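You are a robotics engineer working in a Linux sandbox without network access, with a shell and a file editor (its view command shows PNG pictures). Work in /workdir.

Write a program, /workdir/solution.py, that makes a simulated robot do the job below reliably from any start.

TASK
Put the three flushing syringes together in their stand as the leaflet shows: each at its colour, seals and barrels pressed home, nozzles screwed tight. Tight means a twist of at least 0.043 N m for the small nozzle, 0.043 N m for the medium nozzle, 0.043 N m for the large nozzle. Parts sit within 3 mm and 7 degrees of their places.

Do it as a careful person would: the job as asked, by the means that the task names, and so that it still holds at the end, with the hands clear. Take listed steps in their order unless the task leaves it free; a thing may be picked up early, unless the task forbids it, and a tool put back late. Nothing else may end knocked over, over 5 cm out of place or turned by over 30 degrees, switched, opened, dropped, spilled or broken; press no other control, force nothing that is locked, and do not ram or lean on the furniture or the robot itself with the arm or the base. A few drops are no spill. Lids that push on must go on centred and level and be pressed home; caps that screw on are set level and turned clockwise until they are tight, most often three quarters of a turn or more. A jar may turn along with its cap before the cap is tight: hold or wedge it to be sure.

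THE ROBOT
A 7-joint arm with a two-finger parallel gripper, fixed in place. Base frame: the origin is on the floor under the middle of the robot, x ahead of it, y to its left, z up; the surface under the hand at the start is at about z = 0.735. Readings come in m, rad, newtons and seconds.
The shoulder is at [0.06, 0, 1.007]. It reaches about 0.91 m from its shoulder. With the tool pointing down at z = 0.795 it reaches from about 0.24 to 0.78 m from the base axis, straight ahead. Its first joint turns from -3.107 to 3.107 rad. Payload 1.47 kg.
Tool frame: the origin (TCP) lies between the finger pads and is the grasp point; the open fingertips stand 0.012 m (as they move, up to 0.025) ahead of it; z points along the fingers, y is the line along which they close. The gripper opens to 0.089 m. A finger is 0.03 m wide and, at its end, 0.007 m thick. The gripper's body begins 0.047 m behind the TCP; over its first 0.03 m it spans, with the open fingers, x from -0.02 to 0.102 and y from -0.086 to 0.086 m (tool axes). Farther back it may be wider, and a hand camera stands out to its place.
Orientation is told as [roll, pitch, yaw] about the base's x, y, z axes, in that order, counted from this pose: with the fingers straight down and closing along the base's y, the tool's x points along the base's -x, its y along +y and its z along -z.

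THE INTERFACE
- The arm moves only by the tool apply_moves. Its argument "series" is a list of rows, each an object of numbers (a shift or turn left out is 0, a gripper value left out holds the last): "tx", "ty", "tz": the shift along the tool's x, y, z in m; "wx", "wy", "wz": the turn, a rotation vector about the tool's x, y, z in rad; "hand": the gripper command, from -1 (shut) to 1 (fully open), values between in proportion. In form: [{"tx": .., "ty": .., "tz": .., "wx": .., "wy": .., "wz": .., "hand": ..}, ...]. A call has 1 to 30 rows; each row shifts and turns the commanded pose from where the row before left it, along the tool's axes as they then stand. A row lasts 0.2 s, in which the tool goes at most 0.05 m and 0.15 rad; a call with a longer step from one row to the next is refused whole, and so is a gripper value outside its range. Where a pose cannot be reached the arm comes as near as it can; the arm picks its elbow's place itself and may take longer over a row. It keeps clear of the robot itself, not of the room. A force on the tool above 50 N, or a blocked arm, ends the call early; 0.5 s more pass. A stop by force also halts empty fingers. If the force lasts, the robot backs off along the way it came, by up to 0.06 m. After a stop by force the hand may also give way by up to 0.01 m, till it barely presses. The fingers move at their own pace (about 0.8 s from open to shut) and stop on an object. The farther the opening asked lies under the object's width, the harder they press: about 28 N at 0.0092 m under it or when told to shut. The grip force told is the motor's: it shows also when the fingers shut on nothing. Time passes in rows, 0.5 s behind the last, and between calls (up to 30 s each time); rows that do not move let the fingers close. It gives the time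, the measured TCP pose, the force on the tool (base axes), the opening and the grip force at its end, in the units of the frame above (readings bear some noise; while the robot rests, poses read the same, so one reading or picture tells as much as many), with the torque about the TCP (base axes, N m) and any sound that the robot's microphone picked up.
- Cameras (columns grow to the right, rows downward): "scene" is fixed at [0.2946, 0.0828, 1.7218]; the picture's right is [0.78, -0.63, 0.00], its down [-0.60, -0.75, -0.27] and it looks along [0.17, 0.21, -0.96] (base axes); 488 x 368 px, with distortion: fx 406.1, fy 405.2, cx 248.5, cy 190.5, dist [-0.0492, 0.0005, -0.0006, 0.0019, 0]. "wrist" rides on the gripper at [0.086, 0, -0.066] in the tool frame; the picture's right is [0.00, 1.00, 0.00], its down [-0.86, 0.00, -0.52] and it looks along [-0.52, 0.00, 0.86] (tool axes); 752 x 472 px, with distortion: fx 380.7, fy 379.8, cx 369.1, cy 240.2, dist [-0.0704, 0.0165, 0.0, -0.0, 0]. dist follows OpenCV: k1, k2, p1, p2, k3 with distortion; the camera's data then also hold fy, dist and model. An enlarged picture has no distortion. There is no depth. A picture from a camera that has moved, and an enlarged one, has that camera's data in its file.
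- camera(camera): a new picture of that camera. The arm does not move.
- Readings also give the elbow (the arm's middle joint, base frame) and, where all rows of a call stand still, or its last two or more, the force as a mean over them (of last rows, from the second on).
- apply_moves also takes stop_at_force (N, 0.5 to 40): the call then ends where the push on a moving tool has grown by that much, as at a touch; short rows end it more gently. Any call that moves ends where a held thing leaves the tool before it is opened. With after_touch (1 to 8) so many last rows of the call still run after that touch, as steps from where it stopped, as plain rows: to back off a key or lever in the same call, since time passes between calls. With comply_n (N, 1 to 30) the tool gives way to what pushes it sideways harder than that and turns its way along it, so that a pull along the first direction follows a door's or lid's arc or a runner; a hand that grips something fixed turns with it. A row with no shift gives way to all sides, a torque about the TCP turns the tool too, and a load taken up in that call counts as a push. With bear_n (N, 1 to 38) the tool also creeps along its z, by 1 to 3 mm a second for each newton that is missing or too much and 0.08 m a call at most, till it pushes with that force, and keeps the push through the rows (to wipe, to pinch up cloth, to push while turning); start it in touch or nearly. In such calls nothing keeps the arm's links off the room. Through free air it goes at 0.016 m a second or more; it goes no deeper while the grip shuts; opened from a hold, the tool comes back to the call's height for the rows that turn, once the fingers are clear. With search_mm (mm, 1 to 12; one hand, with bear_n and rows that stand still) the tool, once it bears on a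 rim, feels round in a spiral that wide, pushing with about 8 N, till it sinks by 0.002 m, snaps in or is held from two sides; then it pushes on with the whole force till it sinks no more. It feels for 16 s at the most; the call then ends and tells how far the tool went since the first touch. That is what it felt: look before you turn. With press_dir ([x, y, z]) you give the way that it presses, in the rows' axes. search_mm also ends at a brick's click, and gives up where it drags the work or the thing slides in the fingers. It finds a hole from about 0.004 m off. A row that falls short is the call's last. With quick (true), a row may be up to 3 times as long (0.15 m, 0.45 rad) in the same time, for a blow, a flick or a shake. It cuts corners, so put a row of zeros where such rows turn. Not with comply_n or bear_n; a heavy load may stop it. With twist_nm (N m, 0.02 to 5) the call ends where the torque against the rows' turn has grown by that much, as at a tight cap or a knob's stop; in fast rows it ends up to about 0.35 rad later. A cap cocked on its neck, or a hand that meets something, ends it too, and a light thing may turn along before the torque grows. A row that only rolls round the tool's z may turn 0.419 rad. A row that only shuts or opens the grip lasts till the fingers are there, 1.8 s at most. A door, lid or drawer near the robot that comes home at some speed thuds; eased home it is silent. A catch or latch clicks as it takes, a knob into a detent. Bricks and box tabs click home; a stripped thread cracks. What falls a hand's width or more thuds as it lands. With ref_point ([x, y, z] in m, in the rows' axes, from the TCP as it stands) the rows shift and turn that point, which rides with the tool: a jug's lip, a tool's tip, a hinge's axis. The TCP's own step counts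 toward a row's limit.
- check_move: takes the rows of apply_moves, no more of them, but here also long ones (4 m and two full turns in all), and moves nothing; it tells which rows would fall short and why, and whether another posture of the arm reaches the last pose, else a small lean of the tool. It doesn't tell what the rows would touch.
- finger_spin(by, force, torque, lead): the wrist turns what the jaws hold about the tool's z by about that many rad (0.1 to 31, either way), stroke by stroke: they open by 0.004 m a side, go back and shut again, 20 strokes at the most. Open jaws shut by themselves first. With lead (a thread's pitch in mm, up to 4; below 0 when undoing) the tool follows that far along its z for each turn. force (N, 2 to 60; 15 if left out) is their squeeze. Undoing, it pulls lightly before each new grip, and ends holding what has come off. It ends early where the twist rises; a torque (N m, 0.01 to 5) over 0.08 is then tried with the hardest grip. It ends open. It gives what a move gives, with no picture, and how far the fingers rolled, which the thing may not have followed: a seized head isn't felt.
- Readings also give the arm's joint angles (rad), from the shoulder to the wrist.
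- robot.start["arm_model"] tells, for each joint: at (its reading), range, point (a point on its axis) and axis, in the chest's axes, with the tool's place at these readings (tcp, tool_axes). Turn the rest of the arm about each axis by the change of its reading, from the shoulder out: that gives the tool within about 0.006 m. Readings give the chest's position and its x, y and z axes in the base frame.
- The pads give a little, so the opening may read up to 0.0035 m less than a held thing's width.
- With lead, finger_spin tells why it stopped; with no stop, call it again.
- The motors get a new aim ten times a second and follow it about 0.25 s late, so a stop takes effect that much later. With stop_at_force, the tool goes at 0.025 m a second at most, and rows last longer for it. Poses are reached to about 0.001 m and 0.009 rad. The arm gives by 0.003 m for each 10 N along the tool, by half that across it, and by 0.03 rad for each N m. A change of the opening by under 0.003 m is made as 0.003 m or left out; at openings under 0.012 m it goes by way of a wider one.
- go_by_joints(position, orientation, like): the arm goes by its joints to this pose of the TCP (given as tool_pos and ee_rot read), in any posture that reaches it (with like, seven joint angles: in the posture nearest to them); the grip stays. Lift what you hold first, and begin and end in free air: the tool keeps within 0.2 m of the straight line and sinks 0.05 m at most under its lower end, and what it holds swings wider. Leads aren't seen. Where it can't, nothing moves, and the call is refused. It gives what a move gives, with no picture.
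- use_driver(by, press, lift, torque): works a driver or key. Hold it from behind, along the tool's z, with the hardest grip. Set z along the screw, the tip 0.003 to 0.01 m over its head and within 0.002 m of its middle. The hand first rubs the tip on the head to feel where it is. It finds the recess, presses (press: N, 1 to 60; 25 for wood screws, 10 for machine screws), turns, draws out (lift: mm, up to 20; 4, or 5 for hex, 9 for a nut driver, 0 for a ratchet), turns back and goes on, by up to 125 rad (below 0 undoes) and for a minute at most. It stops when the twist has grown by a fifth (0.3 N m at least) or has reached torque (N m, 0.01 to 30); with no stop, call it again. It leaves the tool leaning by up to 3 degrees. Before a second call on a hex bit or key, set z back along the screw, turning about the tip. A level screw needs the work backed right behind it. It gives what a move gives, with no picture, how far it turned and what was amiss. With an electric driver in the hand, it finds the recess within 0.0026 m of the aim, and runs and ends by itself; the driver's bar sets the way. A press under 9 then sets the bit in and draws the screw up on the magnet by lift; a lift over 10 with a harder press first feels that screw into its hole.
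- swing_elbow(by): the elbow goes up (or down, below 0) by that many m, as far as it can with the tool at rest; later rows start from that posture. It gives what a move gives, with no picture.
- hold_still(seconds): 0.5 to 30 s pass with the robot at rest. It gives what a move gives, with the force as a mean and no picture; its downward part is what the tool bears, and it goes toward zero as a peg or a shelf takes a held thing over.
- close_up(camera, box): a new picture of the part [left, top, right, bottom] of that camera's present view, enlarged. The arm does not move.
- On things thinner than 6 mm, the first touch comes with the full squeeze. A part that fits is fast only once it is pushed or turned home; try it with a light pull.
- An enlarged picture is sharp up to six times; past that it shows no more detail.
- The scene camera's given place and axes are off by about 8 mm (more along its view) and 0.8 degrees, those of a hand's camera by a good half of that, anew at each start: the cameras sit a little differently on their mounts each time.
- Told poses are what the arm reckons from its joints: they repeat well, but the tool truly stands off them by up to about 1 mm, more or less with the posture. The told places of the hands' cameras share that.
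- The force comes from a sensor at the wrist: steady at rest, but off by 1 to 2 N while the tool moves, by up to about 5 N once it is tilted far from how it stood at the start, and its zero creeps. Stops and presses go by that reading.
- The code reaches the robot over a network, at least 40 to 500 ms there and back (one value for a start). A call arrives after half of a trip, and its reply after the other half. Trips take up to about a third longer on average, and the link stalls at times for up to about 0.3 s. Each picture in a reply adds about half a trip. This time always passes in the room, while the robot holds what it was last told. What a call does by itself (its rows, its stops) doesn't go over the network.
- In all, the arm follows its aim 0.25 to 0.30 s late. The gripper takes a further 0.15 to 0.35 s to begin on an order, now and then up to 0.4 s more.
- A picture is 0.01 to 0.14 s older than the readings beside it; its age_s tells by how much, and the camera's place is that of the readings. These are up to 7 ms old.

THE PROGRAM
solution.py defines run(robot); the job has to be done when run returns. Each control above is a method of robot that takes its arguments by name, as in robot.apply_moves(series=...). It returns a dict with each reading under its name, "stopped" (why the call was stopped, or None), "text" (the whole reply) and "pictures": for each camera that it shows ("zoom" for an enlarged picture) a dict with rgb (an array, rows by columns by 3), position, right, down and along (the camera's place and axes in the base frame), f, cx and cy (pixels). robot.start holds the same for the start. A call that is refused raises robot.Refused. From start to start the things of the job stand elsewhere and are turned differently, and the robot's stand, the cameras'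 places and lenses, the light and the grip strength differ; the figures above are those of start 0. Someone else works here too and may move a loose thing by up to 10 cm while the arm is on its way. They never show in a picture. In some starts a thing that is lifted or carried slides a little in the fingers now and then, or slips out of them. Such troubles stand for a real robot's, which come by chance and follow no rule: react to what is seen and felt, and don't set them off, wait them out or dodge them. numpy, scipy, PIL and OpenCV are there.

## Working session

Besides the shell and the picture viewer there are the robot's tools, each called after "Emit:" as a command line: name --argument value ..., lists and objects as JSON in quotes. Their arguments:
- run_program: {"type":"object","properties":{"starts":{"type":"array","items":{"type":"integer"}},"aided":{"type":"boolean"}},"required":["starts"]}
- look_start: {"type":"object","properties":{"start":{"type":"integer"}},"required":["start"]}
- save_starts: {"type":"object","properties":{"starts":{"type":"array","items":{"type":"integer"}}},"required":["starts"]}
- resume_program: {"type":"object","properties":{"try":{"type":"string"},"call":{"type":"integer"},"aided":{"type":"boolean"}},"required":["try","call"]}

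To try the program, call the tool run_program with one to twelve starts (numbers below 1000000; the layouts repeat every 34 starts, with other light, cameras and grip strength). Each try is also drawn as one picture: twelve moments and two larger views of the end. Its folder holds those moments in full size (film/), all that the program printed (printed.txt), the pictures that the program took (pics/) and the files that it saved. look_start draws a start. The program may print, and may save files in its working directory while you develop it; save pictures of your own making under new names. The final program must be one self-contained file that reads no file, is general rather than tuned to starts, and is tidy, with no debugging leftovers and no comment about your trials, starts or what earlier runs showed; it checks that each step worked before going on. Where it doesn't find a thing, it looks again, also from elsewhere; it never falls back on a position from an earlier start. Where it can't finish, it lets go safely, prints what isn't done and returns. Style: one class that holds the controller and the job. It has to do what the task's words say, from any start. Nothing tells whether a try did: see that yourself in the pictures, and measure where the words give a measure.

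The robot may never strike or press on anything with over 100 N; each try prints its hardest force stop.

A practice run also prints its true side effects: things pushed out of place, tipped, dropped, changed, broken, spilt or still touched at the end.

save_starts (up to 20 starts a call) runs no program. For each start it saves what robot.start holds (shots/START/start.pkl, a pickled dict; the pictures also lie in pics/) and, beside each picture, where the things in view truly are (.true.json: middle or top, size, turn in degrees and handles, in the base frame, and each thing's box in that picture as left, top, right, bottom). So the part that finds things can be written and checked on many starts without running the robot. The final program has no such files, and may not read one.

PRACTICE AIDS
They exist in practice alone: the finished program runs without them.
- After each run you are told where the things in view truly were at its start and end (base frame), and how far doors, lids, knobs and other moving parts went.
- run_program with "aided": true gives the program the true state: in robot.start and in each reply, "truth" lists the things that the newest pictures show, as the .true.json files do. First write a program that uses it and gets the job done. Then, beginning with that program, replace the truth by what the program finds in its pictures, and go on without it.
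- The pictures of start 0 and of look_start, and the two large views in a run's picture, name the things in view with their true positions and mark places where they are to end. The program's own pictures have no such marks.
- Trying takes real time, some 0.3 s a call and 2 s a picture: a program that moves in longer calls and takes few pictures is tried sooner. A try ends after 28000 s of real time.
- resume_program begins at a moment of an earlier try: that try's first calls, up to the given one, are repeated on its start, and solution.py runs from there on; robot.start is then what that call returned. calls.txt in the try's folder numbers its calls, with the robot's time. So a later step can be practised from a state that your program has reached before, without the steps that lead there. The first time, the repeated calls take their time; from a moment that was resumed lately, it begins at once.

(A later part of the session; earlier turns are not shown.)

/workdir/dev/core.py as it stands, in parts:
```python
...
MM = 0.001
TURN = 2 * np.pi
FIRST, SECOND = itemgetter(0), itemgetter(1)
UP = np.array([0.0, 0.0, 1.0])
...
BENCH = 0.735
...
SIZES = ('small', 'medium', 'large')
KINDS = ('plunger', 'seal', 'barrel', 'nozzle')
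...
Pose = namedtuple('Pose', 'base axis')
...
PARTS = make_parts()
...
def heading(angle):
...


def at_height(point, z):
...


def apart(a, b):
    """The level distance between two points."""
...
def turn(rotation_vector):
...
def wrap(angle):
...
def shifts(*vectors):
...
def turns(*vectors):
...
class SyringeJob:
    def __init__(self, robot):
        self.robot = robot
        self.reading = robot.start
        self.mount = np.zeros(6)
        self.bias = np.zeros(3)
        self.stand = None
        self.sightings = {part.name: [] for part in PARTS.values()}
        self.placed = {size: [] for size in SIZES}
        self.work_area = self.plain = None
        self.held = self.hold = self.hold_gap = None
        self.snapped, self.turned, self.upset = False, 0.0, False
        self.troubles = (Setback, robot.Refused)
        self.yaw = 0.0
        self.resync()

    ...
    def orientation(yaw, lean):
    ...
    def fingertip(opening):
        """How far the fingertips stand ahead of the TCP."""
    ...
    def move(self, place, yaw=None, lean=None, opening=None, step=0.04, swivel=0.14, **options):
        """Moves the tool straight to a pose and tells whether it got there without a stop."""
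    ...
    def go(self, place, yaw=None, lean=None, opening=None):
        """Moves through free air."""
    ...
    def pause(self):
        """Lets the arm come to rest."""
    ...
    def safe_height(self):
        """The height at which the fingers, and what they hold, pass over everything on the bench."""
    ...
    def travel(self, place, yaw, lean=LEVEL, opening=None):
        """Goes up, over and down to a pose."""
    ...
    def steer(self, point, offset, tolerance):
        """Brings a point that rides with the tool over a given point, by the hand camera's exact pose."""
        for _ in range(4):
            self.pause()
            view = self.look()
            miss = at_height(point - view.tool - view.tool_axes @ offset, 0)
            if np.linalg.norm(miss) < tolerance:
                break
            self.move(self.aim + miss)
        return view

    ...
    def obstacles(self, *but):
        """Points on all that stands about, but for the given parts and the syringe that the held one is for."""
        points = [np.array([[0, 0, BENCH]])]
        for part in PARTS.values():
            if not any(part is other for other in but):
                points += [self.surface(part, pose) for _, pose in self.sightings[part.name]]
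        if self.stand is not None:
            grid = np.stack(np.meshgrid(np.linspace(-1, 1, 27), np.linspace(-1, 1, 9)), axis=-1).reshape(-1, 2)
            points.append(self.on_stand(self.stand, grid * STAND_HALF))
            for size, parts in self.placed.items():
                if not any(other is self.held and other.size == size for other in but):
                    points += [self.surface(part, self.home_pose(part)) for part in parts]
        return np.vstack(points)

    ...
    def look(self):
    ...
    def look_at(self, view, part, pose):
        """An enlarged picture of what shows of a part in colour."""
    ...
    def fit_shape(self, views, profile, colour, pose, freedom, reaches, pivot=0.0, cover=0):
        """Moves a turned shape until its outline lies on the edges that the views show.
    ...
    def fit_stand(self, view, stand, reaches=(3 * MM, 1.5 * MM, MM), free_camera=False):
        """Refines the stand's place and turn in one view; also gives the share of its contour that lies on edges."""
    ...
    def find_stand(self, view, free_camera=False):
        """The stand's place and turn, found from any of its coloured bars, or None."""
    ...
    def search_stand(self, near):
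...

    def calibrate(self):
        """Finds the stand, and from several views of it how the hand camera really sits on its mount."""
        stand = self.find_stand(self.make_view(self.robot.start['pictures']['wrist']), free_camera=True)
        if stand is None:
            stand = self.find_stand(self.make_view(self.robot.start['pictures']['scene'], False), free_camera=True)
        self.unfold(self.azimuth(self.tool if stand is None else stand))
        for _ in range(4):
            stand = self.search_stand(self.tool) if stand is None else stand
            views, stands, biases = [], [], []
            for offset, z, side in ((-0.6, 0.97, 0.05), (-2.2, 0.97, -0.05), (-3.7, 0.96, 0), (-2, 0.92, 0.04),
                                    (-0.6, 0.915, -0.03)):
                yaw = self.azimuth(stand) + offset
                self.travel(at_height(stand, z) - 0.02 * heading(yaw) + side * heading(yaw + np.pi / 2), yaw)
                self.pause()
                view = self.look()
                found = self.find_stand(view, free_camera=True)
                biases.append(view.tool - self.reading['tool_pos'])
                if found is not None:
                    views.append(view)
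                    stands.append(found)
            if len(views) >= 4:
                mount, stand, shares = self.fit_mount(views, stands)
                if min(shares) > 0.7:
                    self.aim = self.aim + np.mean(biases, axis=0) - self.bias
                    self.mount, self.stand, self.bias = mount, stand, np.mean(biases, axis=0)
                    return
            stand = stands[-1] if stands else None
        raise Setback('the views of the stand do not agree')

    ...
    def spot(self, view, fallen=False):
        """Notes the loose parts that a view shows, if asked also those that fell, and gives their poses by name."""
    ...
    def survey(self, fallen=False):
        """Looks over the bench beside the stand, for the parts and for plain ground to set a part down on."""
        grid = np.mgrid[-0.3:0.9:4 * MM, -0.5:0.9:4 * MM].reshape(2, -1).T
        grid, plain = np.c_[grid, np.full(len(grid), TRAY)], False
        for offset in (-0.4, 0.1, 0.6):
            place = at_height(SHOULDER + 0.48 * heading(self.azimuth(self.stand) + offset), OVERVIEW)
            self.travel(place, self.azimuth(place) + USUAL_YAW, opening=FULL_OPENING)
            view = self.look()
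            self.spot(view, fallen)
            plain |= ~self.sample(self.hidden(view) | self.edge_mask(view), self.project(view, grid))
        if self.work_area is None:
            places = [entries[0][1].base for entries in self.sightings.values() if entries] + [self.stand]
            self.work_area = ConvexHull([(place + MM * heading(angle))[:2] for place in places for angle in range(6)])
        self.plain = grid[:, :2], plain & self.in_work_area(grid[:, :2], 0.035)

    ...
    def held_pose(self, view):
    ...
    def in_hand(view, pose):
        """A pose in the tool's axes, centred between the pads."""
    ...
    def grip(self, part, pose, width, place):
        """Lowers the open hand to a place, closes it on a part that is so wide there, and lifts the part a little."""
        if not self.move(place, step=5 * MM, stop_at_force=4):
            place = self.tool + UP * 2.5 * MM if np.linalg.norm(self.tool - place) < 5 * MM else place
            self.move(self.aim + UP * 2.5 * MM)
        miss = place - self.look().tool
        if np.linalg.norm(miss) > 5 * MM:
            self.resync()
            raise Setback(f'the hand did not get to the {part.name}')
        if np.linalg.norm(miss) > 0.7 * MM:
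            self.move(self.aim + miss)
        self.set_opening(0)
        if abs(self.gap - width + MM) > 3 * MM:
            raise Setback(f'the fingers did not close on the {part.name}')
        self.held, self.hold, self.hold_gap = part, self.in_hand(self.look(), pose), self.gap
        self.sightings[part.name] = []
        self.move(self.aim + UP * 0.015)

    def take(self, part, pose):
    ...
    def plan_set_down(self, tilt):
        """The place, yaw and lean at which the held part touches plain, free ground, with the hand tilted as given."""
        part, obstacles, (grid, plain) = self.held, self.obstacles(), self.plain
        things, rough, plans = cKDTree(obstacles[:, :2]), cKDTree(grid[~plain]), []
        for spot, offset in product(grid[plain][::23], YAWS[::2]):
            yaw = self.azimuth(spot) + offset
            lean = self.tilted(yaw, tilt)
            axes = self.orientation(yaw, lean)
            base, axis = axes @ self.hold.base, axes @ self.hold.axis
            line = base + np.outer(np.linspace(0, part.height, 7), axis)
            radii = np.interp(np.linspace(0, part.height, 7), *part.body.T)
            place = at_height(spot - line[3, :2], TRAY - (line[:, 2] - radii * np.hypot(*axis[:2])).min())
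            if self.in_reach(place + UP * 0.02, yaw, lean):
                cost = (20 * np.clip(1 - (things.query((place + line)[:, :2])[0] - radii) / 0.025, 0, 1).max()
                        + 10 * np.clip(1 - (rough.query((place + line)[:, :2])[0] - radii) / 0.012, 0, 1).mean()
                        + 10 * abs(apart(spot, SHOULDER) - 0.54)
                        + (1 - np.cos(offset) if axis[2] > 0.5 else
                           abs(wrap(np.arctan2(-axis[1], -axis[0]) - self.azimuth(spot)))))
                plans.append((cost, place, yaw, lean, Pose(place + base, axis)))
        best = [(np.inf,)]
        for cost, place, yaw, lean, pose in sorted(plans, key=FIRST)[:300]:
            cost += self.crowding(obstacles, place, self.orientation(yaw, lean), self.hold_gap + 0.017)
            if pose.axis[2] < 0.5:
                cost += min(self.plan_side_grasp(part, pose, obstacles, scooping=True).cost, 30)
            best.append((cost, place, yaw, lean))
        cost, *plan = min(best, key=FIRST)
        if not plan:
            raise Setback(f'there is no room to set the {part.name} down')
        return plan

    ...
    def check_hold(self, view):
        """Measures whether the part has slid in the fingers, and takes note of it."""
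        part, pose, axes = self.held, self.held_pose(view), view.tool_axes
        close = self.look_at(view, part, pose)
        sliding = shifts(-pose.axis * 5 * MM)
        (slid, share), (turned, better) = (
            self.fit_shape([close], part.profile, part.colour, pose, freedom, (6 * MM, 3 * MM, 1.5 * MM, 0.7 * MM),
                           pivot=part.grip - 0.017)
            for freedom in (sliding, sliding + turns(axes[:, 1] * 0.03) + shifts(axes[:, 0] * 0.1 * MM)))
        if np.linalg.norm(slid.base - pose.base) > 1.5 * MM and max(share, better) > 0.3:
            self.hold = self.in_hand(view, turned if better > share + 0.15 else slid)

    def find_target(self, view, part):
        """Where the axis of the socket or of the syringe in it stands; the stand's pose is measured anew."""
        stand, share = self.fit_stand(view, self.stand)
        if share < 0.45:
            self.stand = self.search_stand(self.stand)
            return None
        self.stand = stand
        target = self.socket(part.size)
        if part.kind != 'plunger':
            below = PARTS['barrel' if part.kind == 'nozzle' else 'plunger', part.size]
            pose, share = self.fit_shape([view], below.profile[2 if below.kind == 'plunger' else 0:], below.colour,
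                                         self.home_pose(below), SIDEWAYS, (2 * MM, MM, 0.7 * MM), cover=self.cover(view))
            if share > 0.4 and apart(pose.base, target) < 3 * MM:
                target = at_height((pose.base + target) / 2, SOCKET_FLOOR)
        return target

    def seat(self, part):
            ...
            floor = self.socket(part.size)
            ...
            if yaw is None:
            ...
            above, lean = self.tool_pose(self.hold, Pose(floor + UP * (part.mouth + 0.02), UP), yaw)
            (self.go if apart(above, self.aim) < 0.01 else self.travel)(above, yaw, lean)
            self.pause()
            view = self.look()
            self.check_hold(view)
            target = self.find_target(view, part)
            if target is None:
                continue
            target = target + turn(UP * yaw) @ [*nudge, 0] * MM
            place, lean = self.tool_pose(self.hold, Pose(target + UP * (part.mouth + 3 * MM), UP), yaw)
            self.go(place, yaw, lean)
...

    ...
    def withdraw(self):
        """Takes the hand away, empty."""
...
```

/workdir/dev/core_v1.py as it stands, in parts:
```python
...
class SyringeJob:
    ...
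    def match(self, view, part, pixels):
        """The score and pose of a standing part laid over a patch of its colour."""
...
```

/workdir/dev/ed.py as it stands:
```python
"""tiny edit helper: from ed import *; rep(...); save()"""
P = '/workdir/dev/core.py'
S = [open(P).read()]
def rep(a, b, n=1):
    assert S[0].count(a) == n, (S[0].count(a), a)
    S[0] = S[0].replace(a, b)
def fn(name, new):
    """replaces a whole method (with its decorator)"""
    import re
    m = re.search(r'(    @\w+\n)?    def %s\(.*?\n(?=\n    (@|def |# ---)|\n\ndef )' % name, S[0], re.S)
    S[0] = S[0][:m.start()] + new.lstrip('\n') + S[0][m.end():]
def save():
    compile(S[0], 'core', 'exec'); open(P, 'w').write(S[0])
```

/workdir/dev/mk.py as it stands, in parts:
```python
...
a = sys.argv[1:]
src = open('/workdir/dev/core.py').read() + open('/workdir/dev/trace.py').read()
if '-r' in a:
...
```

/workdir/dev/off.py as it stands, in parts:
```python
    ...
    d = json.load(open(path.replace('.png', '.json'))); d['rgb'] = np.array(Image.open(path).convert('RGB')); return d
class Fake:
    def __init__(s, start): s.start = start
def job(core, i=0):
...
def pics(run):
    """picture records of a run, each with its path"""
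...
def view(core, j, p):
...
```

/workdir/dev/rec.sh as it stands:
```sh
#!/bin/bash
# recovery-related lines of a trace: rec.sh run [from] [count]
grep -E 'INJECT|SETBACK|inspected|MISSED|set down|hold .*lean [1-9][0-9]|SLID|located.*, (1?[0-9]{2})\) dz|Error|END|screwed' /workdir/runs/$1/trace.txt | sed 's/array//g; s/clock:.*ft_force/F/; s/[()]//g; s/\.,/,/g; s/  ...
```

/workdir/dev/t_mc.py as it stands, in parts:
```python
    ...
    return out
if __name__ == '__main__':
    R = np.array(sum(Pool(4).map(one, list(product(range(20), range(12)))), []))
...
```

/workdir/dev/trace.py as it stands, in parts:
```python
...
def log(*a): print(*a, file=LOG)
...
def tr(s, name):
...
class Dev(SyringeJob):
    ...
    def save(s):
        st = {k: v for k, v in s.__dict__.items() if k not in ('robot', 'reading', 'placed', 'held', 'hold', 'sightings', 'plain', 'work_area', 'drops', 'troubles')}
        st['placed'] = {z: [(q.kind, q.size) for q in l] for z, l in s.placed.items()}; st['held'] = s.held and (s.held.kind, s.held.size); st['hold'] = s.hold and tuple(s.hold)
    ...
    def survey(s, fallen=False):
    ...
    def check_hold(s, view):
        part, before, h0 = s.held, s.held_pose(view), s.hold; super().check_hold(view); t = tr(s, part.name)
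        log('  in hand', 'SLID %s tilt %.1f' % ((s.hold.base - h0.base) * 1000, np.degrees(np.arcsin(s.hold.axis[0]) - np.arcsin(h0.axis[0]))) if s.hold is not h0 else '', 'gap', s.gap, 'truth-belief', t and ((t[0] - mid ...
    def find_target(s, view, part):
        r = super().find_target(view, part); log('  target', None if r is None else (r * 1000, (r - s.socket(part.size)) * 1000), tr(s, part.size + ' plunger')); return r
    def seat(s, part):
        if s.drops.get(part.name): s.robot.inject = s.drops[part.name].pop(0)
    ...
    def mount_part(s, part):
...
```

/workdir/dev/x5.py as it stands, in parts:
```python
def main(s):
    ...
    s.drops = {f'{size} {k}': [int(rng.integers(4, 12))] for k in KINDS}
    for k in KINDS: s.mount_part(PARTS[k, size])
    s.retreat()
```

```bash
cd /workdir; grep -n -B7 -A12 'did not close' runs/025_start3/trace.txt | sed 's/array//g; s/stopped in row/row/; s/clock:.*ft_force/F/' | cut -c1-210
```

```text
97-      #305 t503 {'stop_at_force': 3.5} 16 [363.2 457.8 764.8] [0.002, -0.468, 0.466] F [0.0, -0.4, 0.3] Tz 0.03 gap 0.0172  row 10: the force on the tool changed by as much as was asked; t
98-  was set down (([379., 465., 741.]), 0, -47.0, '')
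99-== #310 t507 locate small seal (fallen) [ 0.68  0.41  0.31  2.17 -1.16  0.36 -1.61]
100-  inspected (([381.58, 465.42, 745.25]), 0) -> (([379.49, 464.41, 741.64]), 0) (([379., 465., 741.]), 0, -47.0, '')
101-  located (([379.5 , 464.06, 741.19]), 0) dz -4.1 (([379., 465., 741.]), 0, -47.0, '')
102-      #330 t533 {'stop_at_force': 4} 4 [377.7 465.4 767.9] [0.002, -0.003, 0.065] F [0.3, -0.4, 1.3] Tz -0.01 gap 0.0386  row 4: the force on the tool changed by as much as was asked; th
103-      #334 t536  1 [377.4 465.1 772.9] [0.002, -0.003, 0.065] F [-0.7, -1.3, 4.1] Tz 0.01 gap 0.0  
104:SETBACK the fingers did not close on the small seal 334 F: [-0.7, -1.3, 4.1] mean force: [-0.26, -0.97, 2.56]  None None
105-== #334 t536 free hand [ 0.53  0.64  0.5   1.84 -0.42  0.77 -1.96]
106-      #335 t537  2 [377.4 465.1 772.9] [0.002, -0.003, 0.065] F [-0.6, -1.4, 4.3] Tz 0.01 gap 0.0  
107-== #339 t542 survey [ 0.45  0.41  0.61  1.73 -0.27  1.08 -2.05]
108-   small seal [(0.99, (([375.64, 464.6 , 745.25]), 0))] (([379., 465., 741.]), 0, -49.0, '')
109-   small barrel [(0.91, (([535.75, 183.78, 756.29]), 87)), (0.88, (([598.64,  95.78, 787.45]), 0))] (([597.,  95., 788.]), 0, -38.0, '')
110-   medium seal [(0.98, (([281.7 , 481.53, 745.25]), 0)), (0.64, (([-128.33,  330.65,  745.25]), 0)), (0.63, (([876.53, -63.69, 745.25]), 0))] (([282., 481., 745.]), 0, -52.0, '')
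111-   medium barrel [(0.89, (([691.16, 214.58, 792.95]), 0)), (0.68, (([719.96, 235.74, 760.24]), 86))] (([689., 214., 793.]), 0, -38.0, '')
112-   medium nozzle [(0.97, (([536.24, 143.67, 757.8 ]), 0)), (0.74, (([177.51, 502.3 , 757.8 ]), 0))] (([535., 143., 758.]), 0, -38.0, '')
113-   large seal [(0.98, (([222.74, 435.04, 745.25]), 0)), (0.63, (([873.7 , -62.85, 745.25]), 0))] (([222., 435., 745.]), 0, -52.0, '')
114-== #345 t558 locate small seal (fallen) [ 0.51  0.03  0.88  1.92 -0.02  1.2  -2.62]
115-  inspected (([375.64, 464.6 , 745.25]), 0) -> (([379.32, 464.62, 742.07]), 0) (([379., 465., 741.]), 0, -49.0, '')
116-  located (([379.71, 464.39, 740.81]), 0) dz -4.4 (([379., 465., 741.]), 0, -49.0, '')
```

```bash
cd /workdir; grep -E '^ *(329|33[0-4])\b' runs/025_start3/calls.txt | cut -c1-260; grep -m1 bias runs/025_start3/trace.txt | sed 's/.*bias/bias/'; python3 - <<'E'
import sys; sys.path.insert(0,'/workdir/dev')
from off import *
import core
j=job(core)
for p in pics('025_start3'):
    if 325<p['n']<336: print(p['n'], np.round(view(core,j,p).tool*1000,1), p['path'])
E
```

```text
329 531.7 s apply_moves
330 533.3 s apply_moves
331 534.1 s apply_moves
332 534.2 s camera
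333 535.0 s apply_moves
334 536.4 s apply_moves
bias [ 1.4  -1.74 -1.79]Traceback (most recent call last):
  File "<stdin>", line 4, in <module>
  File "/workdir/dev/off.py", line 10, in job
    return core.SyringeJob(Fake(pickle.load(open(f'/workdir/shots/{i}/start.pkl', 'rb'))))
           ~~~~~~~~~~~~~~~^^^^^^^^^^^^^^^^^^^^^^^^^^^^^^^^^^^^^^^^^^^^^^^^^^^^^^^^^^^^^^^^
  File "/workdir/dev/core.py", line 146, in __init__
    self.troubles = (Setback, robot.Refused)
                              ^^^^^^^^^^^^^
AttributeError: 'Fake' object has no attribute 'Refused'
```

```bash
cd /workdir; sed -i 's/^class Fake:/class Fake:\n    Refused = RuntimeError/' dev/off.py; python3 - <<'E'
import sys; sys.path.insert(0,'/workdir/dev')
from off import *
import core
j=job(core)
for p in pics('025_start3'):
    if 325<p['n']<336: print(p['n'], np.round(view(core,j,p).tool*1000,1), p['path'])
E
```

```text
328 [380.5 464.  838.7] /workdir/runs/025_start3/pics/372_zoom.png
332 [380.2 464.1 768.1] /workdir/runs/025_start3/pics/376_wrist.png
```

```bash
cd /workdir/dev; cat > /tmp/e.py <<'E'
import sys; sys.path.insert(0,'/workdir/dev')
from ed import *
rep("""            place = self.tool + UP * 2.5 * MM if np.linalg.norm(self.tool - place) < 5 * MM else place
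            self.move(self.aim + UP * 2.5 * MM)
""", """            tips = [(0, side * (self.gap / 2 + 4 * MM), self.fingertip(self.gap)) for side in (-1, 1)]
            self.bumps.append(self.tool + tips @ self.orientation(self.yaw, self.lean).T)
            self.move(self.aim + UP * 2 * MM)
            place = self.aim if np.linalg.norm(self.aim - place) < 7 * MM else place
""")
rep("""        self.sightings[part.name] = []
        self.move(self.aim + UP * 0.015)
""", """        self.sightings[part.name], self.bumps = [], []
        self.move(self.aim + UP * 0.015)
""")
rep("points = [np.array([[0, 0, BENCH]])]", "points = [np.array([[0, 0, BENCH]]), *self.bumps]")
rep("""        self.work_area = self.plain = None
""", """        self.bumps = []
        self.work_area = self.plain = None
""")
rep("- radii) / 0.012, 0, 1).mean()", "- radii) / 0.02, 0, 1).mean()")
rep("""    def calibrate(self):
""", '''    def track_stand(self, view):
        """Measures the stand's pose anew, with a search if need be; tells whether it stood where it was thought to."""
        stand, share = self.fit_stand(view, self.stand)
        stand = stand if share > 0.45 else self.find_stand(view)
        steady = stand is not None and apart(stand, self.stand) < 5 * MM and abs(wrap(stand[2] - self.stand[2])) < 0.05
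        self.stand = self.search_stand(self.stand) if stand is None else stand
        return steady

    def calibrate(self):
''')
rep('''        """Where the axis of the socket or of the syringe in it stands; the stand's pose is measured anew."""
        stand, share = self.fit_stand(view, self.stand)
        if share < 0.45:
            self.stand = self.search_stand(self.stand)
            return None
        self.stand = stand
        target''', '''        """Where the axis of the part's socket, or of the syringe in it, stands."""
        target''')
rep("""            (self.go if apart(above, self.aim) < 0.01 else self.travel)(above, yaw, lean)
            self.pause()
            view = self.look()
            self.check_hold(view)
            target = self.find_target(view, part)
            if target is None:
                continue
            target = target + turn(UP * yaw) @ [*nudge, 0] * MM
""", """            if apart(above, self.aim) > 0.01:
                self.travel(at_height(above, max(above[2], self.safe_height())), yaw, lean)
                if not self.track_stand(self.look()):
                    continue
            self.go(above, yaw, lean)
            self.pause()
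            view = self.look()
            if not self.track_stand(view):
                continue
            self.check_hold(view)
            target = self.find_target(view, part) + turn(UP * yaw) @ [*nudge, 0] * MM
""")
rep("""            view = self.look()
            self.spot(view, fallen)
            plain |=""", """            view = self.look()
            if fallen and offset == 0.1:
                self.track_stand(view)
            self.spot(view, fallen)
            plain |=""")
rep("for offset in (-0.4, 0.1, 0.6):", "for offset in (0.1, -0.4, 0.6):")
rep("""            self.hold = self.in_hand(view, turned if better > share + 0.15 else slid)""", """            self.hold = self.in_hand(view, turned if better > share + 0.15 else slid)""")
save()
E
python3 /tmp/e.py; cat > t_hold2.py <<'E'
import off, numpy as np, sys, glob, os, core
from core import *
np.set_printoptions(precision=2, suppress=True, linewidth=200)
runs = [os.path.basename(r) for r in sorted(glob.glob('/workdir/runs/026*'))] + ['023_start6']
for run in runs:
    j = off.job(core); L = off.pics(run)
    for p in L:
        if p['cam'] == 'zoom' and p['tag'].split()[0] == 'seat' and p['held']:
            v = off.view(core, j, p); part, pose, axes = j.held, j.held_pose(v), v.tool_axes
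            sliding = shifts(-pose.axis * 5 * MM)
            (slid, share), (turned, better) = (j.fit_shape([v], part.profile, part.colour, pose, f, (6 * MM, 3 * MM, 1.5 * MM, 0.7 * MM), pivot=part.grip - 0.017) for f in (sliding, sliding + turns(axes[:, 1] * 0.03) + shifts(axes[:, 0] * 0.1 * MM)))
            d = (slid.base - pose.base) @ axes * 1000
            if abs(d[2]) > 1.3 or better > share + 0.12 or share < 0.5: print(run[4:], part.name, 'slid %.1f %.2f' % (d[2], share), 'rich', (turned.base - pose.base) @ axes * 1000, '%.2f' % better)
E
python3 t_hold2.py
```

```text
start16 medium plunger slid -0.1 0.43 rich [ 0.25  0.   -0.05] 0.45
start16 large plunger slid -0.3 0.41 rich [ 0.8  -0.   -0.29] 0.45
start16 large seal slid 0.3 0.28 rich [ 0.35 -0.    0.2 ] 0.38
start17 large barrel slid -0.0 0.23 rich [-0.95  0.    2.07] 0.41
start18 small barrel slid 1.6 0.64 rich [ 0.45 -0.    0.71] 0.71
start18 medium barrel slid 0.2 0.59 rich [ 0.35 -0.   -0.62] 0.72
start18 large barrel slid 0.5 0.19 rich [-0.96 -0.    2.6 ] 0.20
start19 medium seal slid -0.1 0.54 rich [ 0.16 -0.   -0.18] 0.67
start34 large barrel slid 0.1 0.31 rich [-0.66  0.    1.53] 0.45
start34 small nozzle slid 0.5 0.36 rich [0.08 0.   0.45] 0.39
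start34 large nozzle slid 0.3 0.44 rich [-0.07  0.    0.19] 0.47
start35 small nozzle slid 0.2 0.24 rich [-0.01  0.    0.2 ] 0.24
start35 medium nozzle slid 0.4 0.26 rich [-0.02 -0.    0.47] 0.27
start35 large nozzle slid 0.3 0.27 rich [-0.08 -0.    0.28] 0.29
start36 small barrel slid 1.5 0.18 rich [ 1.9  -0.   -2.37] 0.39
start36 large barrel slid 0.3 0.34 rich [ 0.61 -0.   -0.98] 0.43
start37 medium plunger slid -0.2 0.38 rich [ 0.58  0.   -0.17] 0.42
start37 small barrel slid 0.6 0.29 rich [ 1.86 -0.   -2.74] 0.39
start38 small plunger slid 0.2 0.49 rich [-0.53  0.    0.22] 0.51
start38 medium plunger slid -0.4 0.35 rich [-0.19 -0.   -0.46] 0.36
start38 medium seal slid 0.2 0.47 rich [ 0.25 -0.    0.01] 0.54
start38 medium seal slid 0.1 0.43 rich [ 0.24  0.   -0.07] 0.51
start38 large seal slid 0.3 0.32 rich [ 0.31  0.   -0.07] 0.47
start38 small barrel slid 0.0 0.30 rich [ 0.49 -0.   -0.79] 0.36
start38 large barrel slid 1.4 0.71 rich [ 0.95  0.   -0.38] 0.88
start38 small nozzle slid 0.8 0.21 rich [-0.21 -0.    0.62] 0.20
start38 medium nozzle slid 0.9 0.23 rich [-0.22  0.    0.7 ] 0.26
start38 large nozzle slid 0.5 0.27 rich [-0.26 -0.    0.32] 0.29
start39 small plunger slid -0.4 0.22 rich [ 0.1  -0.   -0.53] 0.21
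start39 large barrel slid 1.2 0.47 rich [ 1.57  0.   -2.05] 0.44
start39 large barrel slid 2.1 0.45 rich [ 1.46 -0.   -0.71] 0.60
start39 small nozzle slid 0.3 0.30 rich [0.01 0.   0.32] 0.31
start39 medium nozzle slid 0.5 0.28 rich [0.09 0.   0.57] 0.27
start39 large nozzle slid 0.6 0.30 rich [-0.03 -0.    0.59] 0.28
start6 medium plunger slid 0.2 0.46 rich [0.18 0.   0.23] 0.45
start6 small barrel slid 0.1 0.16 rich [-1.47 -0.    2.74] 0.39
start6 small nozzle slid 0.1 0.42 rich [-0.05 -0.    0.06] 0.43
start6 medium nozzle slid 0.5 0.49 rich [-0.04 -0.    0.43] 0.49
start6 large nozzle slid -0.1 0.45 rich [-0.02 -0.   -0.16] 0.44
start6 small plunger slid -0.1 0.45 rich [-0.15 -0.   -0.15] 0.45
start6 medium plunger slid 3.3 0.51 rich [-1.73  0.    3.09] 0.80
start6 medium plunger slid 3.3 0.69 rich [ 0.72 -0.    3.39] 0.76
start6 medium plunger slid 3.0 0.61 rich [0.61 0.   3.06] 0.67
start6 medium plunger slid 2.8 0.64 rich [ 0.11 -0.    2.81] 0.65
start6 medium plunger slid 2.8 0.65 rich [-0.12  0.    2.76] 0.63
```

```bash
cd /workdir/dev; sed -i 's/sliding = shifts(-pose.axis \* 5 \* MM)/sliding = shifts(-pose.axis * 5 * MM, axes[:, 1] * 0.7 * MM)/' t_hold2.py; python3 t_hold2.py
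```

```text
start16 large seal slid 0.2 0.49 rich [0.31 0.22 0.17] 0.39
start18 small barrel slid 1.6 0.70 rich [0.46 0.12 0.72] 0.73
start35 small plunger slid -0.0 0.47 rich [-0.02 -0.04 -0.05] 0.48
start36 small barrel slid 1.4 0.70 rich [ 0.48 -0.46  0.47] 0.73
start37 medium barrel slid 0.6 0.64 rich [ 0.77  0.12 -0.76] 0.77
start37 large barrel slid 0.8 0.61 rich [ 1.05  0.25 -1.11] 0.81
start38 medium seal slid 0.3 0.49 rich [ 0.2  -0.73  0.1 ] 0.51
start38 large barrel slid 1.4 0.74 rich [ 0.98 -0.08 -0.46] 0.88
start38 medium nozzle slid 0.9 0.77 rich [-0.22 -0.53  0.69] 0.93
start38 large nozzle slid 0.6 0.65 rich [-0.36 -0.5   0.21] 0.99
start39 large barrel slid 1.1 0.62 rich [ 1.07  0.45 -0.9 ] 0.90
start39 large barrel slid 2.0 0.33 rich [ 1.59  0.3  -0.9 ] 0.90
start39 medium nozzle slid 0.5 0.76 rich [0.22 0.52 0.75] 0.90
start6 small plunger slid -0.2 0.48 rich [-0.21 -0.51 -0.05] 0.52
start6 medium plunger slid 3.3 0.46 rich [-1.71  0.07  3.07] 0.81
start6 medium plunger slid 3.3 0.68 rich [0.73 0.02 3.39] 0.76
start6 medium plunger slid 3.0 0.67 rich [ 0.64 -0.07  3.08] 0.72
start6 medium plunger slid 2.8 0.73 rich [ 0.04 -0.14  2.81] 0.73
start6 medium plunger slid 2.8 0.65 rich [-0.12 -0.13  2.77] 0.72
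```

```bash
cd /workdir/dev; cat > /tmp/e.py <<'E'
import sys; sys.path.insert(0,'/workdir/dev')
from ed import *
rep("sliding = shifts(-pose.axis * 5 * MM)", "sliding = shifts(pose.axis * 5 * MM, axes[:, 1] * 0.7 * MM)")
rep("max(share, better) > 0.3:", "max(share, better) > 0.4:")
save()
E
python3 /tmp/e.py; python3 - <<'E'
s=open('/workdir/dev/trace.py').read()
s=s.replace("""    def seat(s, part):""","""    def track_stand(s, view):
        old = s.stand; r = super().track_stand(view)
        if not r: log('  STAND MOVED', old[:2] * 1000, '->', s.stand[:2] * 1000, np.degrees(s.stand[2]).round(1), tr(s, 'syringe stand'))
        return r
    def make_room(s, part, pose, cost):
        r = super().make_room(part, pose, cost); log('  MAKE ROOM', r, round(cost, 1)); return r
    def seat(s, part):""")
open('/workdir/dev/trace.py','w').write(s)
E
sed -i "s/INJECT|/INJECT|MOVED|ROOM|/" rec.sh
cat > x7.py <<'E'

def main(s):
    s.calibrate(); s.survey()
    rng = np.random.default_rng(int(s.stand[0] * 1e5) + 1); sizes = rng.permutation(SIZES)
    seat = s.seat
    def perturbed(part):
        if rng.random() < 0.7:
            dz, a = rng.uniform(2, 8) * MM, np.radians(rng.uniform(-4, 4)); piv = 0.017 * UP; R = turn([0, a, 0])
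            s.hold = Pose(piv + R @ (s.hold.base - piv) - UP * dz, R @ s.hold.axis); log('INJECTED slide %.1f %.1f' % (dz * 1000, np.degrees(a)))
        if rng.random() < 0.5:
            d = rng.uniform(0.03, 0.1) * heading(rng.uniform(0, TURN)); d[2] = rng.uniform(-0.3, 0.3); s.stand = s.stand + d; log('INJECTED stand', d * 1000)
        return seat(part)
    s.seat = perturbed
    for k in KINDS:
        for size in sizes[:2]: s.mount_part(PARTS[k, size])
    s.withdraw()
E
cd ..; python3 dev/mk.py -x dev/x7.py
```

```text
(no output)
```

Emit:
run_program --starts '[41,42,43,44]' --aided true

```text
start 41: the program crashed; ended at 596 s after 465 calls; force stops 0; side effects: none; picture: runs/028_start41/film.png
truly, at the start (base frame, m): syringe stand middle [0.421, 0.274, 0.745], turned 142.0 degrees; small plunger middle [0.212, 0.498, 0.789], turned -52.0 degrees; medium plunger middle [0.154, 0.451, 0.795], turned -52.0 degrees; large plunger middle [0.271, 0.544, 0.801], turned -52.0 degrees; small seal middle [0.321, 0.482, 0.745], turned -52.0 degrees; small barrel middle [0.662, 0.037, 0.788], turned -46.0 degrees; small nozzle middle [0.661, 0.145, 0.758], turned -46.0 degrees; medium seal middle [0.262, 0.435, 0.745], turned -52.0 degrees; medium barrel middle [0.769, 0.141, 0.793], turned -46.0 degrees; medium nozzle middle [0.607, 0.093, 0.758], turned -46.0 degrees; large seal middle [0.203, 0.389, 0.745], turned -52.0 degrees; large barrel middle [0.716, 0.089, 0.8], turned -46.0 degrees; large nozzle middle [0.715, 0.197, 0.758], turned -46.0 degrees; barrel tray middle [0.689, 0.116, 0.739], turned -46.0 degrees; leaflet middle [0.7, 0.439, 0.868], turned -45.0 degrees; plunger tray middle [0.237, 0.467, 0.739], turned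 -52.0 degrees
truly, at the end (base frame, m): syringe stand middle [0.421, 0.274, 0.745], turned 142.0 degrees; medium plunger middle [0.415, 0.267, 0.799], turned -92.0 degrees; large plunger middle [0.271, 0.544, 0.801], turned -52.0 degrees; small seal middle [0.482, 0.214, 0.844], turned -153.0 degrees; small barrel middle [0.481, 0.214, 0.815], turned -27.0 degrees; small nozzle middle [0.482, 0.215, 0.874], turned -12.0 degrees; medium seal middle [0.415, 0.267, 0.855], turned -88.0 degrees; medium barrel middle [0.415, 0.267, 0.82], turned -20.0 degrees; medium nozzle middle [0.415, 0.267, 0.885], turned -19.0 degrees; large seal middle [0.203, 0.389, 0.745], turned -52.0 degrees; large barrel middle [0.716, 0.089, 0.8], turned -46.0 degrees; large nozzle middle [0.715, 0.197, 0.758], turned -46.0 degrees; barrel tray middle [0.689, 0.116, 0.739], turned -46.0 degrees
Traceback (most recent call last):
  File "solution.py", line 1472, in run
    pickle.dump(dict(pics=spy.pics, states=spy.states), open('log.pkl', 'wb'))
    ~~~~~~~~~~~^^^^^^^^^^^^^^^^^^^^^^^^^^^^^^^^^^^^^^^^^^^^^^^^^^^^^^^^^^^^^^^
AttributeError: Can't get local object 'main.<locals>.perturbed'

start 42: the program crashed; ended at 696 s after 514 calls; force stops 0; side effects: none; picture: runs/028_start42/film.png
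truly, at the start (base frame, m): syringe stand middle [0.472, 0.433, 0.745], turned 134.0 degrees; small plunger middle [0.184, 0.561, 0.789], turned -38.0 degrees; medium plunger middle [0.138, 0.502, 0.795], turned -38.0 degrees; large plunger middle [0.231, 0.62, 0.801], turned -38.0 degrees; small seal middle [0.293, 0.57, 0.745], turned -38.0 degrees; small barrel middle [0.558, 0.096, 0.788], turned -62.0 degrees; small nozzle middle [0.588, 0.2, 0.758], turned -62.0 degrees; medium seal middle [0.247, 0.511, 0.745], turned -38.0 degrees; medium barrel middle [0.691, 0.167, 0.793], turned -62.0 degrees; medium nozzle middle [0.522, 0.165, 0.758], turned -62.0 degrees; large seal middle [0.2, 0.453, 0.745], turned -38.0 degrees; large barrel middle [0.625, 0.131, 0.8], turned -62.0 degrees; large nozzle middle [0.654, 0.236, 0.758], turned -62.0 degrees; barrel tray middle [0.607, 0.165, 0.739], turned -62.0 degrees; suture pack middle [0.796, -0.152, 0.755], turned -41.0 degrees
truly, at the end (base frame, m): syringe stand middle [0.472, 0.433, 0.745], turned 134.0 degrees; small plunger middle [0.525, 0.367, 0.793], turned -88.0 degrees; medium plunger middle [0.138, 0.502, 0.795], turned -38.0 degrees; small barrel middle [0.525, 0.367, 0.815], turned -41.0 degrees; small nozzle middle [0.525, 0.367, 0.873], turned -56.0 degrees; medium seal middle [0.247, 0.511, 0.745], turned -38.0 degrees; medium barrel middle [0.691, 0.167, 0.793], turned -62.0 degrees; medium nozzle middle [0.522, 0.165, 0.758], turned -62.0 degrees; large seal middle [0.406, 0.488, 0.868], turned -127.0 degrees; large barrel middle [0.406, 0.488, 0.827], turned -27.0 degrees; large nozzle middle [0.406, 0.488, 0.898], turned -3.0 degrees; plunger tray middle [0.215, 0.536, 0.739], turned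 -38.0 degrees
Traceback (most recent call last):
  File "solution.py", line 1472, in run
    pickle.dump(dict(pics=spy.pics, states=spy.states), open('log.pkl', 'wb'))
    ~~~~~~~~~~~^^^^^^^^^^^^^^^^^^^^^^^^^^^^^^^^^^^^^^^^^^^^^^^^^^^^^^^^^^^^^^^
AttributeError: Can't get local object 'main.<locals>.perturbed'

start 43: the program crashed; ended at 613 s after 497 calls; force stops 0; side effects: none; picture: runs/028_start43/film.png
truly, at the start (base frame, m): syringe stand middle [0.517, 0.295, 0.745], turned -80.0 degrees; small plunger middle [0.23, 0.509, 0.789], turned -49.0 degrees; medium plunger middle [0.174, 0.459, 0.795], turned -49.0 degrees; large plunger middle [0.287, 0.558, 0.801], turned -49.0 degrees; small seal middle [0.34, 0.497, 0.745], turned -49.0 degrees; small barrel middle [0.602, -0.009, 0.788], turned -69.0 degrees; small nozzle middle [0.644, 0.091, 0.758], turned -69.0 degrees; medium seal middle [0.283, 0.448, 0.745], turned -49.0 degrees; medium barrel middle [0.742, 0.044, 0.793], turned -69.0 degrees; medium nozzle middle [0.574, 0.064, 0.758], turned -69.0 degrees; large seal middle [0.226, 0.399, 0.745], turned -49.0 degrees; large barrel middle [0.672, 0.018, 0.8], turned -69.0 degrees; large nozzle middle [0.714, 0.117, 0.758], turned -69.0 degrees; barrel tray middle [0.658, 0.053, 0.739], turned -69.0 degrees
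truly, at the end (base frame, m): syringe stand middle [0.517, 0.295, 0.745], turned -80.0 degrees; small plunger middle [0.51, 0.38, 0.793], turned -86.0 degrees; medium plunger middle [0.174, 0.459, 0.795], turned -49.0 degrees; large plunger middle [0.538, 0.212, 0.805], turned -96.0 degrees; small seal middle [0.51, 0.38, 0.844], turned -147.0 degrees; small barrel middle [0.51, 0.38, 0.815], turned -33.0 degrees; small nozzle middle [0.511, 0.38, 0.874], turned -26.0 degrees; medium seal middle [0.283, 0.448, 0.745], turned -49.0 degrees; medium barrel middle [0.742, 0.044, 0.793], turned -69.0 degrees; medium nozzle middle [0.574, 0.064, 0.758], turned -69.0 degrees; large seal middle [0.538, 0.212, 0.868], turned -158.0 degrees; large barrel middle [0.538, 0.212, 0.827], turned -53.0 degrees; large nozzle middle [0.538, 0.212, 0.898], turned -36.0 degrees; barrel tray middle [0.658, 0.053, 0.739], turned -69.0 degrees
Traceback (most recent call last):
  File "solution.py", line 1472, in run
    pickle.dump(dict(pics=spy.pics, states=spy.states), open('log.pkl', 'wb'))
    ~~~~~~~~~~~^^^^^^^^^^^^^^^^^^^^^^^^^^^^^^^^^^^^^^^^^^^^^^^^^^^^^^^^^^^^^^^
AttributeError: Can't get local object 'main.<locals>.perturbed'

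start 44: the program crashed; ended at 641 s after 610 calls; force stops 0; side effects: none; picture: runs/028_start44/film.png
truly, at the start (base frame, m): syringe stand middle [0.549, 0.348, 0.745], turned 163.0 degrees; small plunger middle [0.349, 0.57, 0.789], turned -41.0 degrees; medium plunger middle [0.3, 0.513, 0.795], turned -41.0 degrees; large plunger middle [0.398, 0.627, 0.801], turned -41.0 degrees; small seal middle [0.459, 0.575, 0.745], turned -41.0 degrees; small barrel middle [0.679, 0.066, 0.788], turned -41.0 degrees; small nozzle middle [0.669, 0.174, 0.758], turned -41.0 degrees; medium seal middle [0.41, 0.518, 0.745], turned -41.0 degrees; medium barrel middle [0.777, 0.179, 0.793], turned -41.0 degrees; medium nozzle middle [0.62, 0.118, 0.758], turned -41.0 degrees; large seal middle [0.361, 0.461, 0.745], turned -41.0 degrees; large barrel middle [0.728, 0.123, 0.8], turned -41.0 degrees; large nozzle middle [0.719, 0.231, 0.758], turned -41.0 degrees; plunger tray middle [0.379, 0.544, 0.739], turned -41.0 degrees
truly, at the end (base frame, m): syringe stand middle [0.549, 0.348, 0.745], turned 163.0 degrees; small plunger middle [0.628, 0.316, 0.793], turned -83.0 degrees; medium plunger middle [0.3, 0.513, 0.795], turned -41.0 degrees; large plunger middle [0.465, 0.365, 0.805], turned -59.0 degrees; small seal middle [0.628, 0.316, 0.844], turned -73.0 degrees; small barrel middle [0.628, 0.316, 0.815], turned -27.0 degrees; small nozzle middle [0.628, 0.316, 0.873], turned -35.0 degrees; medium seal middle [0.41, 0.518, 0.745], turned -41.0 degrees; medium barrel middle [0.777, 0.179, 0.793], turned -41.0 degrees; medium nozzle middle [0.62, 0.118, 0.758], turned -41.0 degrees; large seal middle [0.465, 0.365, 0.868], turned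 -150.0 degrees; large barrel middle [0.465, 0.365, 0.827], turned -7.0 degrees; large nozzle middle [0.465, 0.365, 0.898], turned 77.0 degrees; plunger tray middle [0.379, 0.544, 0.739], turned -41.0 degrees
Setback: the small plunger does not go into its place.
Traceback (most recent call last):
  File "solution.py", line 1472, in run
    pickle.dump(dict(pics=spy.pics, states=spy.states), open('log.pkl', 'wb'))
    ~~~~~~~~~~~^^^^^^^^^^^^^^^^^^^^^^^^^^^^^^^^^^^^^^^^^^^^^^^^^^^^^^^^^^^^^^^
AttributeError: Can't get local object 'main.<locals>.perturbed'
```

```bash
cd /workdir; sed -i "s/'drops', 'troubles')/'drops', 'troubles', 'seat')/" dev/trace.py; for r in 41 42 43 44; do echo "-- $r"; grep -E 'INJECT|MOVED|SLID|SETBACK|== .* seat|in hand' runs/028_start$r/trace.txt | sed 's/array//g; s/[()]//g; s/\.,/,/g; s/  */ /g; s/ gap [0-9.]*//; s/truth-belief/tb/; s/== #[0-9]* t[0-9]* seat \([a-z]* [a-z]*\).*/@\1:/; s/INJECTED stand.*/STAND/; s/INJECTED //; s/STAND MOVED.*/found/; s/in hand//' | python3 -c "
import sys,re
out=[]; cur=''
for l in sys.stdin:
    l=l.strip()
    m=re.match(r'SLID \[ *(\S+) +\S+ +(\S+) *\] tilt (\S+)',l)
    if m: l='S(x%s z%s t%s)'%m.groups()
    elif l.startswith('tb'): l='.'
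    cur+=' '+l[:60]
print(re.sub(r' (slide [^@]*@)', r'\n\1', cur))"; done
```

```text
-- 41

slide 2.9 -1.1 STAND @medium plunger: found S(x-0.07 z2.92 t-0.0)
slide 3.5 3.8 @small plunger: S(x-4.99 z3.26 t3.9)
slide 4.2 -0.8 @medium seal: S(x-0.05 z3.99 t0.0) STAND @small seal: found .
slide 5.5 -2.4 STAND @medium barrel: found S(x3.44 z5.37 t-2.5)
slide 6.7 0.0 STAND @small barrel: found S(x0.04 z7.58 t-0.0)
slide 2.4 -1.6 @medium nozzle: S(x0.4 z2.38 t-2.2)
slide 4.0 -3.8 STAND @small nozzle: found S(x0.57 z4.97 t-4.3)
-- 42

slide 5.6 1.7 STAND @small plunger: found S(x0.18 z6.27 t0.0) . .
slide 5.6 3.3 @large plunger: S(x-5.39 z6.13 t3.3)
slide 5.2 -2.8 @small seal: S(x-0.3 z6.27 t-0.0) STAND @large seal: found . . . STAND @small barrel: found .
slide 3.2 -3.4 STAND @large barrel: found S(x5.19 z4.41 t-3.4) @small nozzle: .
slide 2.1 -2.5 STAND @large nozzle: found .
-- 43

slide 6.2 2.3 @small plunger: . . S(x-2.53 z4.9 t2.1)
slide 6.5 -1.7 @large plunger: S(x3.37 z6.45 t-2.1) @small seal: .
slide 4.9 2.4 @large seal: S(x0.2 z4.73 t-0.0) STAND @small barrel: found .
slide 2.2 1.7 STAND @large barrel: found S(x-2.23 z1.99 t1.4) @small nozzle: . STAND @large nozzle: found .
-- 44

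slide 6.2 -2.7 @small plunger: S(x-0.27 z5.64 t-0.0) . . . . . . . SETBACK the small plunger does not go into its place 146 clo
slide 3.5 -2.4 STAND @small plunger: found S(x3.09 z3.17 t-2.5) @large plunger: .
slide 6.9 2.8 @small seal: S(x0.3 z5.85 t-0.0) @large seal: .
slide 7.2 -1.1 STAND @small barrel: found S(x1.38 z7.36 t-1.3)
slide 2.8 2.6 @large barrel: S(x-3.57 z2.06 t2.3)
slide 5.7 -1.0 STAND @small nozzle: found S(x-0.08 z5.4 t0.0) STAND @large nozzle: found .
```

```bash
cd /workdir/dev; cat > t_hold3.py <<'E'
import off, numpy as np, sys, glob, os, core
from core import *
from multiprocessing import Pool
np.set_printoptions(precision=2, suppress=True, linewidth=200)
runs = [os.path.basename(r) for r in sorted(glob.glob('/workdir/runs/026*'))]
def one(run):
    j = off.job(core); L = off.pics(run); rng = np.random.default_rng(len(L)); out = []
    for p in L:
        if p['cam'] == 'zoom' and p['tag'].split()[0] == 'seat' and p['held']:
            v = off.view(core, j, p); h0 = j.hold; part = j.held; axes = v.tool_axes
            for trial in range(3):
                dz, a = (rng.uniform(1, 8) * MM, np.radians(rng.uniform(-5, 5))) if trial else (0, 0); piv = 0.017 * UP; R = turn([0, a, 0])
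                j.hold = Pose(piv + R @ (h0.base - piv) - UP * dz, R @ h0.axis); pose = j.held_pose(v)
                sliding = shifts(pose.axis * 5 * MM, axes[:, 1] * 0.7 * MM); rich = sliding + turns(axes[:, 1] * 0.03) + shifts(axes[:, 0] * 0.1 * MM); pv = part.grip - 0.017; RE = (6 * MM, 3 * MM, 1.5 * MM, 0.7 * MM)
                F = lambda q, f: j.fit_shape([v], part.profile, part.colour, q, f, RE, pivot=pv)
                (slid, share), (turned, better) = F(pose, sliding), F(pose, rich)
                old = (turned if better > share + 0.15 else slid) if np.linalg.norm(slid.base - pose.base) > 1.5 * MM and max(share, better) > 0.4 else pose
                only = turned if np.linalg.norm(turned.base - pose.base) > 1.5 * MM and better > 0.4 else pose
                fits = [(better + 0.05, turned)]
                for t in (-0.06, 0.06):
                    ax = turn(axes[:, 1] * t) @ pose.axis; q, s = F(Pose(pose.base + pv * (pose.axis - ax), ax), rich); fits.append((s, q))
                s, q = max(fits, key=FIRST); multi = q if np.linalg.norm(q.base - pose.base) > 1.5 * MM and s > 0.4 else pose
                row = [KINDS.index(part.kind), trial > 0]
                for q in (old, only, multi):
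                    h = j.in_hand(v, q); row += [(h.base - h0.base)[0] * 1000, (h.base - h0.base)[2] * 1000, np.degrees(np.arcsin(h.axis[0]) - np.arcsin(h0.axis[0]))]
                out.append(row)
    return out
if __name__ == '__main__':
    R = np.array(sum(Pool(2).map(one, runs), []))
    for t in (0, 1):
        for k in range(4):
            r = R[(R[:, 0] == k) & (R[:, 1] == t)][:, 2:]
            print(t, KINDS[k][:4], len(r), ' | '.join('rms %s x>1.3: %d max %s' % (np.sqrt((r[:, i:i + 3] ** 2).mean(0)).round(1), (abs(r[:, i]) > 1.3).sum(), abs(r[:, i:i + 3]).max(0).round(1)) for i in (0, 3, 6)))
E
time python3 t_hold3.py
```

```text
0 plun 36 rms [0. 0. 0.] x>1.3: 0 max [0. 0. 0.] | rms [0.4 0.7 0.3] x>1.3: 1 max [2.3 4.4 1.7] | rms [0. 0. 0.] x>1.3: 0 max [0. 0. 0.]
0 seal 38 rms [0. 0. 0.] x>1.3: 0 max [0. 0. 0.] | rms [0. 0. 0.] x>1.3: 0 max [0. 0. 0.] | rms [0. 0. 0.] x>1.3: 0 max [0. 0. 0.]
0 barr 37 rms [0.3 0.3 0.2] x>1.3: 1 max [1.6 1.6 1. ] | rms [0.3 0.2 0.2] x>1.3: 1 max [1.6 1.1 1. ] | rms [0.3 0.2 0.2] x>1.3: 1 max [1.6 1.1 1. ]
0 nozz 36 rms [0. 0. 0.] x>1.3: 0 max [0. 0. 0.] | rms [0. 0. 0.] x>1.3: 0 max [0. 0. 0.] | rms [0. 0. 0.] x>1.3: 0 max [0. 0. 0.]
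1 plun 72 rms [2.4 1.6 1.6] x>1.3: 22 max [7.2 7.9 5. ] | rms [0.7 1.5 0.5] x>1.3: 4 max [3.6 7.6 2.4] | rms [0.7 1.2 0.5] x>1.3: 2 max [4.3 9.1 2.9]
1 seal 76 rms [0.8 0.7 2.9] x>1.3: 2 max [1.5 2.1 5. ] | rms [0.7 0.6 2.7] x>1.3: 4 max [1.5 1.6 5. ] | rms [0.8 0.7 3.3] x>1.3: 7 max [2.3 1.6 9.1]
1 barr 74 rms [1.2 2.3 0.9] x>1.3: 11 max [4.5 8.1 3.9] | rms [0.5 0.7 0.4] x>1.3: 2 max [1.6 1.3 1.1] | rms [0.5 0.7 0.4] x>1.3: 2 max [1.6 1.3 1.1]
1 nozz 72 rms [0.3 1.1 1.4] x>1.3: 0 max [1.2 7.5 4.8] | rms [0.3 1.1 1.3] x>1.3: 0 max [1.1 7.5 4.1] | rms [0.3 0.6 1.1] x>1.3: 0 max [0.8 1.4 4.1]
real	0m33.256s
user	0m50.784s
sys	0m0.747s
```

```bash
cd /workdir/dev; cat > /tmp/e.py <<'E'
import sys; sys.path.insert(0,'/workdir/dev')
from ed import *
fn('check_hold', '''
    def check_hold(self, view):
        """Measures whether the part has slid or turned in the fingers, and takes note of it."""
        part, pose, (x, y, _) = self.held, self.held_pose(view), view.tool_axes.T
        close, pivot, fits = self.look_at(view, part, pose), part.grip - 0.017, []
        freedom = shifts(pose.axis * 5 * MM, y * 0.7 * MM, x * 0.1 * MM) + turns(y * 0.03)
        for tilt in (0,) if part.kind == 'seal' else (0, -0.06, 0.06):
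            axis = turn(y * tilt) @ pose.axis
            guess = Pose(pose.base + pivot * (pose.axis - axis), axis)
            fitted, share = self.fit_shape([close], part.profile, part.colour, guess, freedom,
                                           (6 * MM, 3 * MM, 1.5 * MM, 0.7 * MM), pivot)
            fits.append((share - abs(tilt), fitted))
        share, fitted = max(fits, key=FIRST)
        if share > 0.4 and np.linalg.norm(fitted.base - pose.base) > 1.5 * MM:
            self.hold = self.in_hand(view, fitted)
''')
save()
E
python3 /tmp/e.py; sed -i 's/s.retreat()/s.withdraw()/; s/for k in KINDS: s.mount_part/for k in [k for k in KINDS for _ in "12"]: s.mount_part/' x5.py; cat x5.py; cd ..; python3 dev/mk.py -x dev/x5.py
```

```text
def main(s):
    s.calibrate(); s.survey()
    rng = np.random.default_rng(int(s.stand[0] * 1e5) + 1); size = SIZES[rng.integers(3)]
    s.drops = {f'{size} {k}': [int(rng.integers(4, 12))] for k in KINDS}
    for k in [k for k in KINDS for _ in "12"]: s.mount_part(PARTS[k, size])
    s.withdraw()
```

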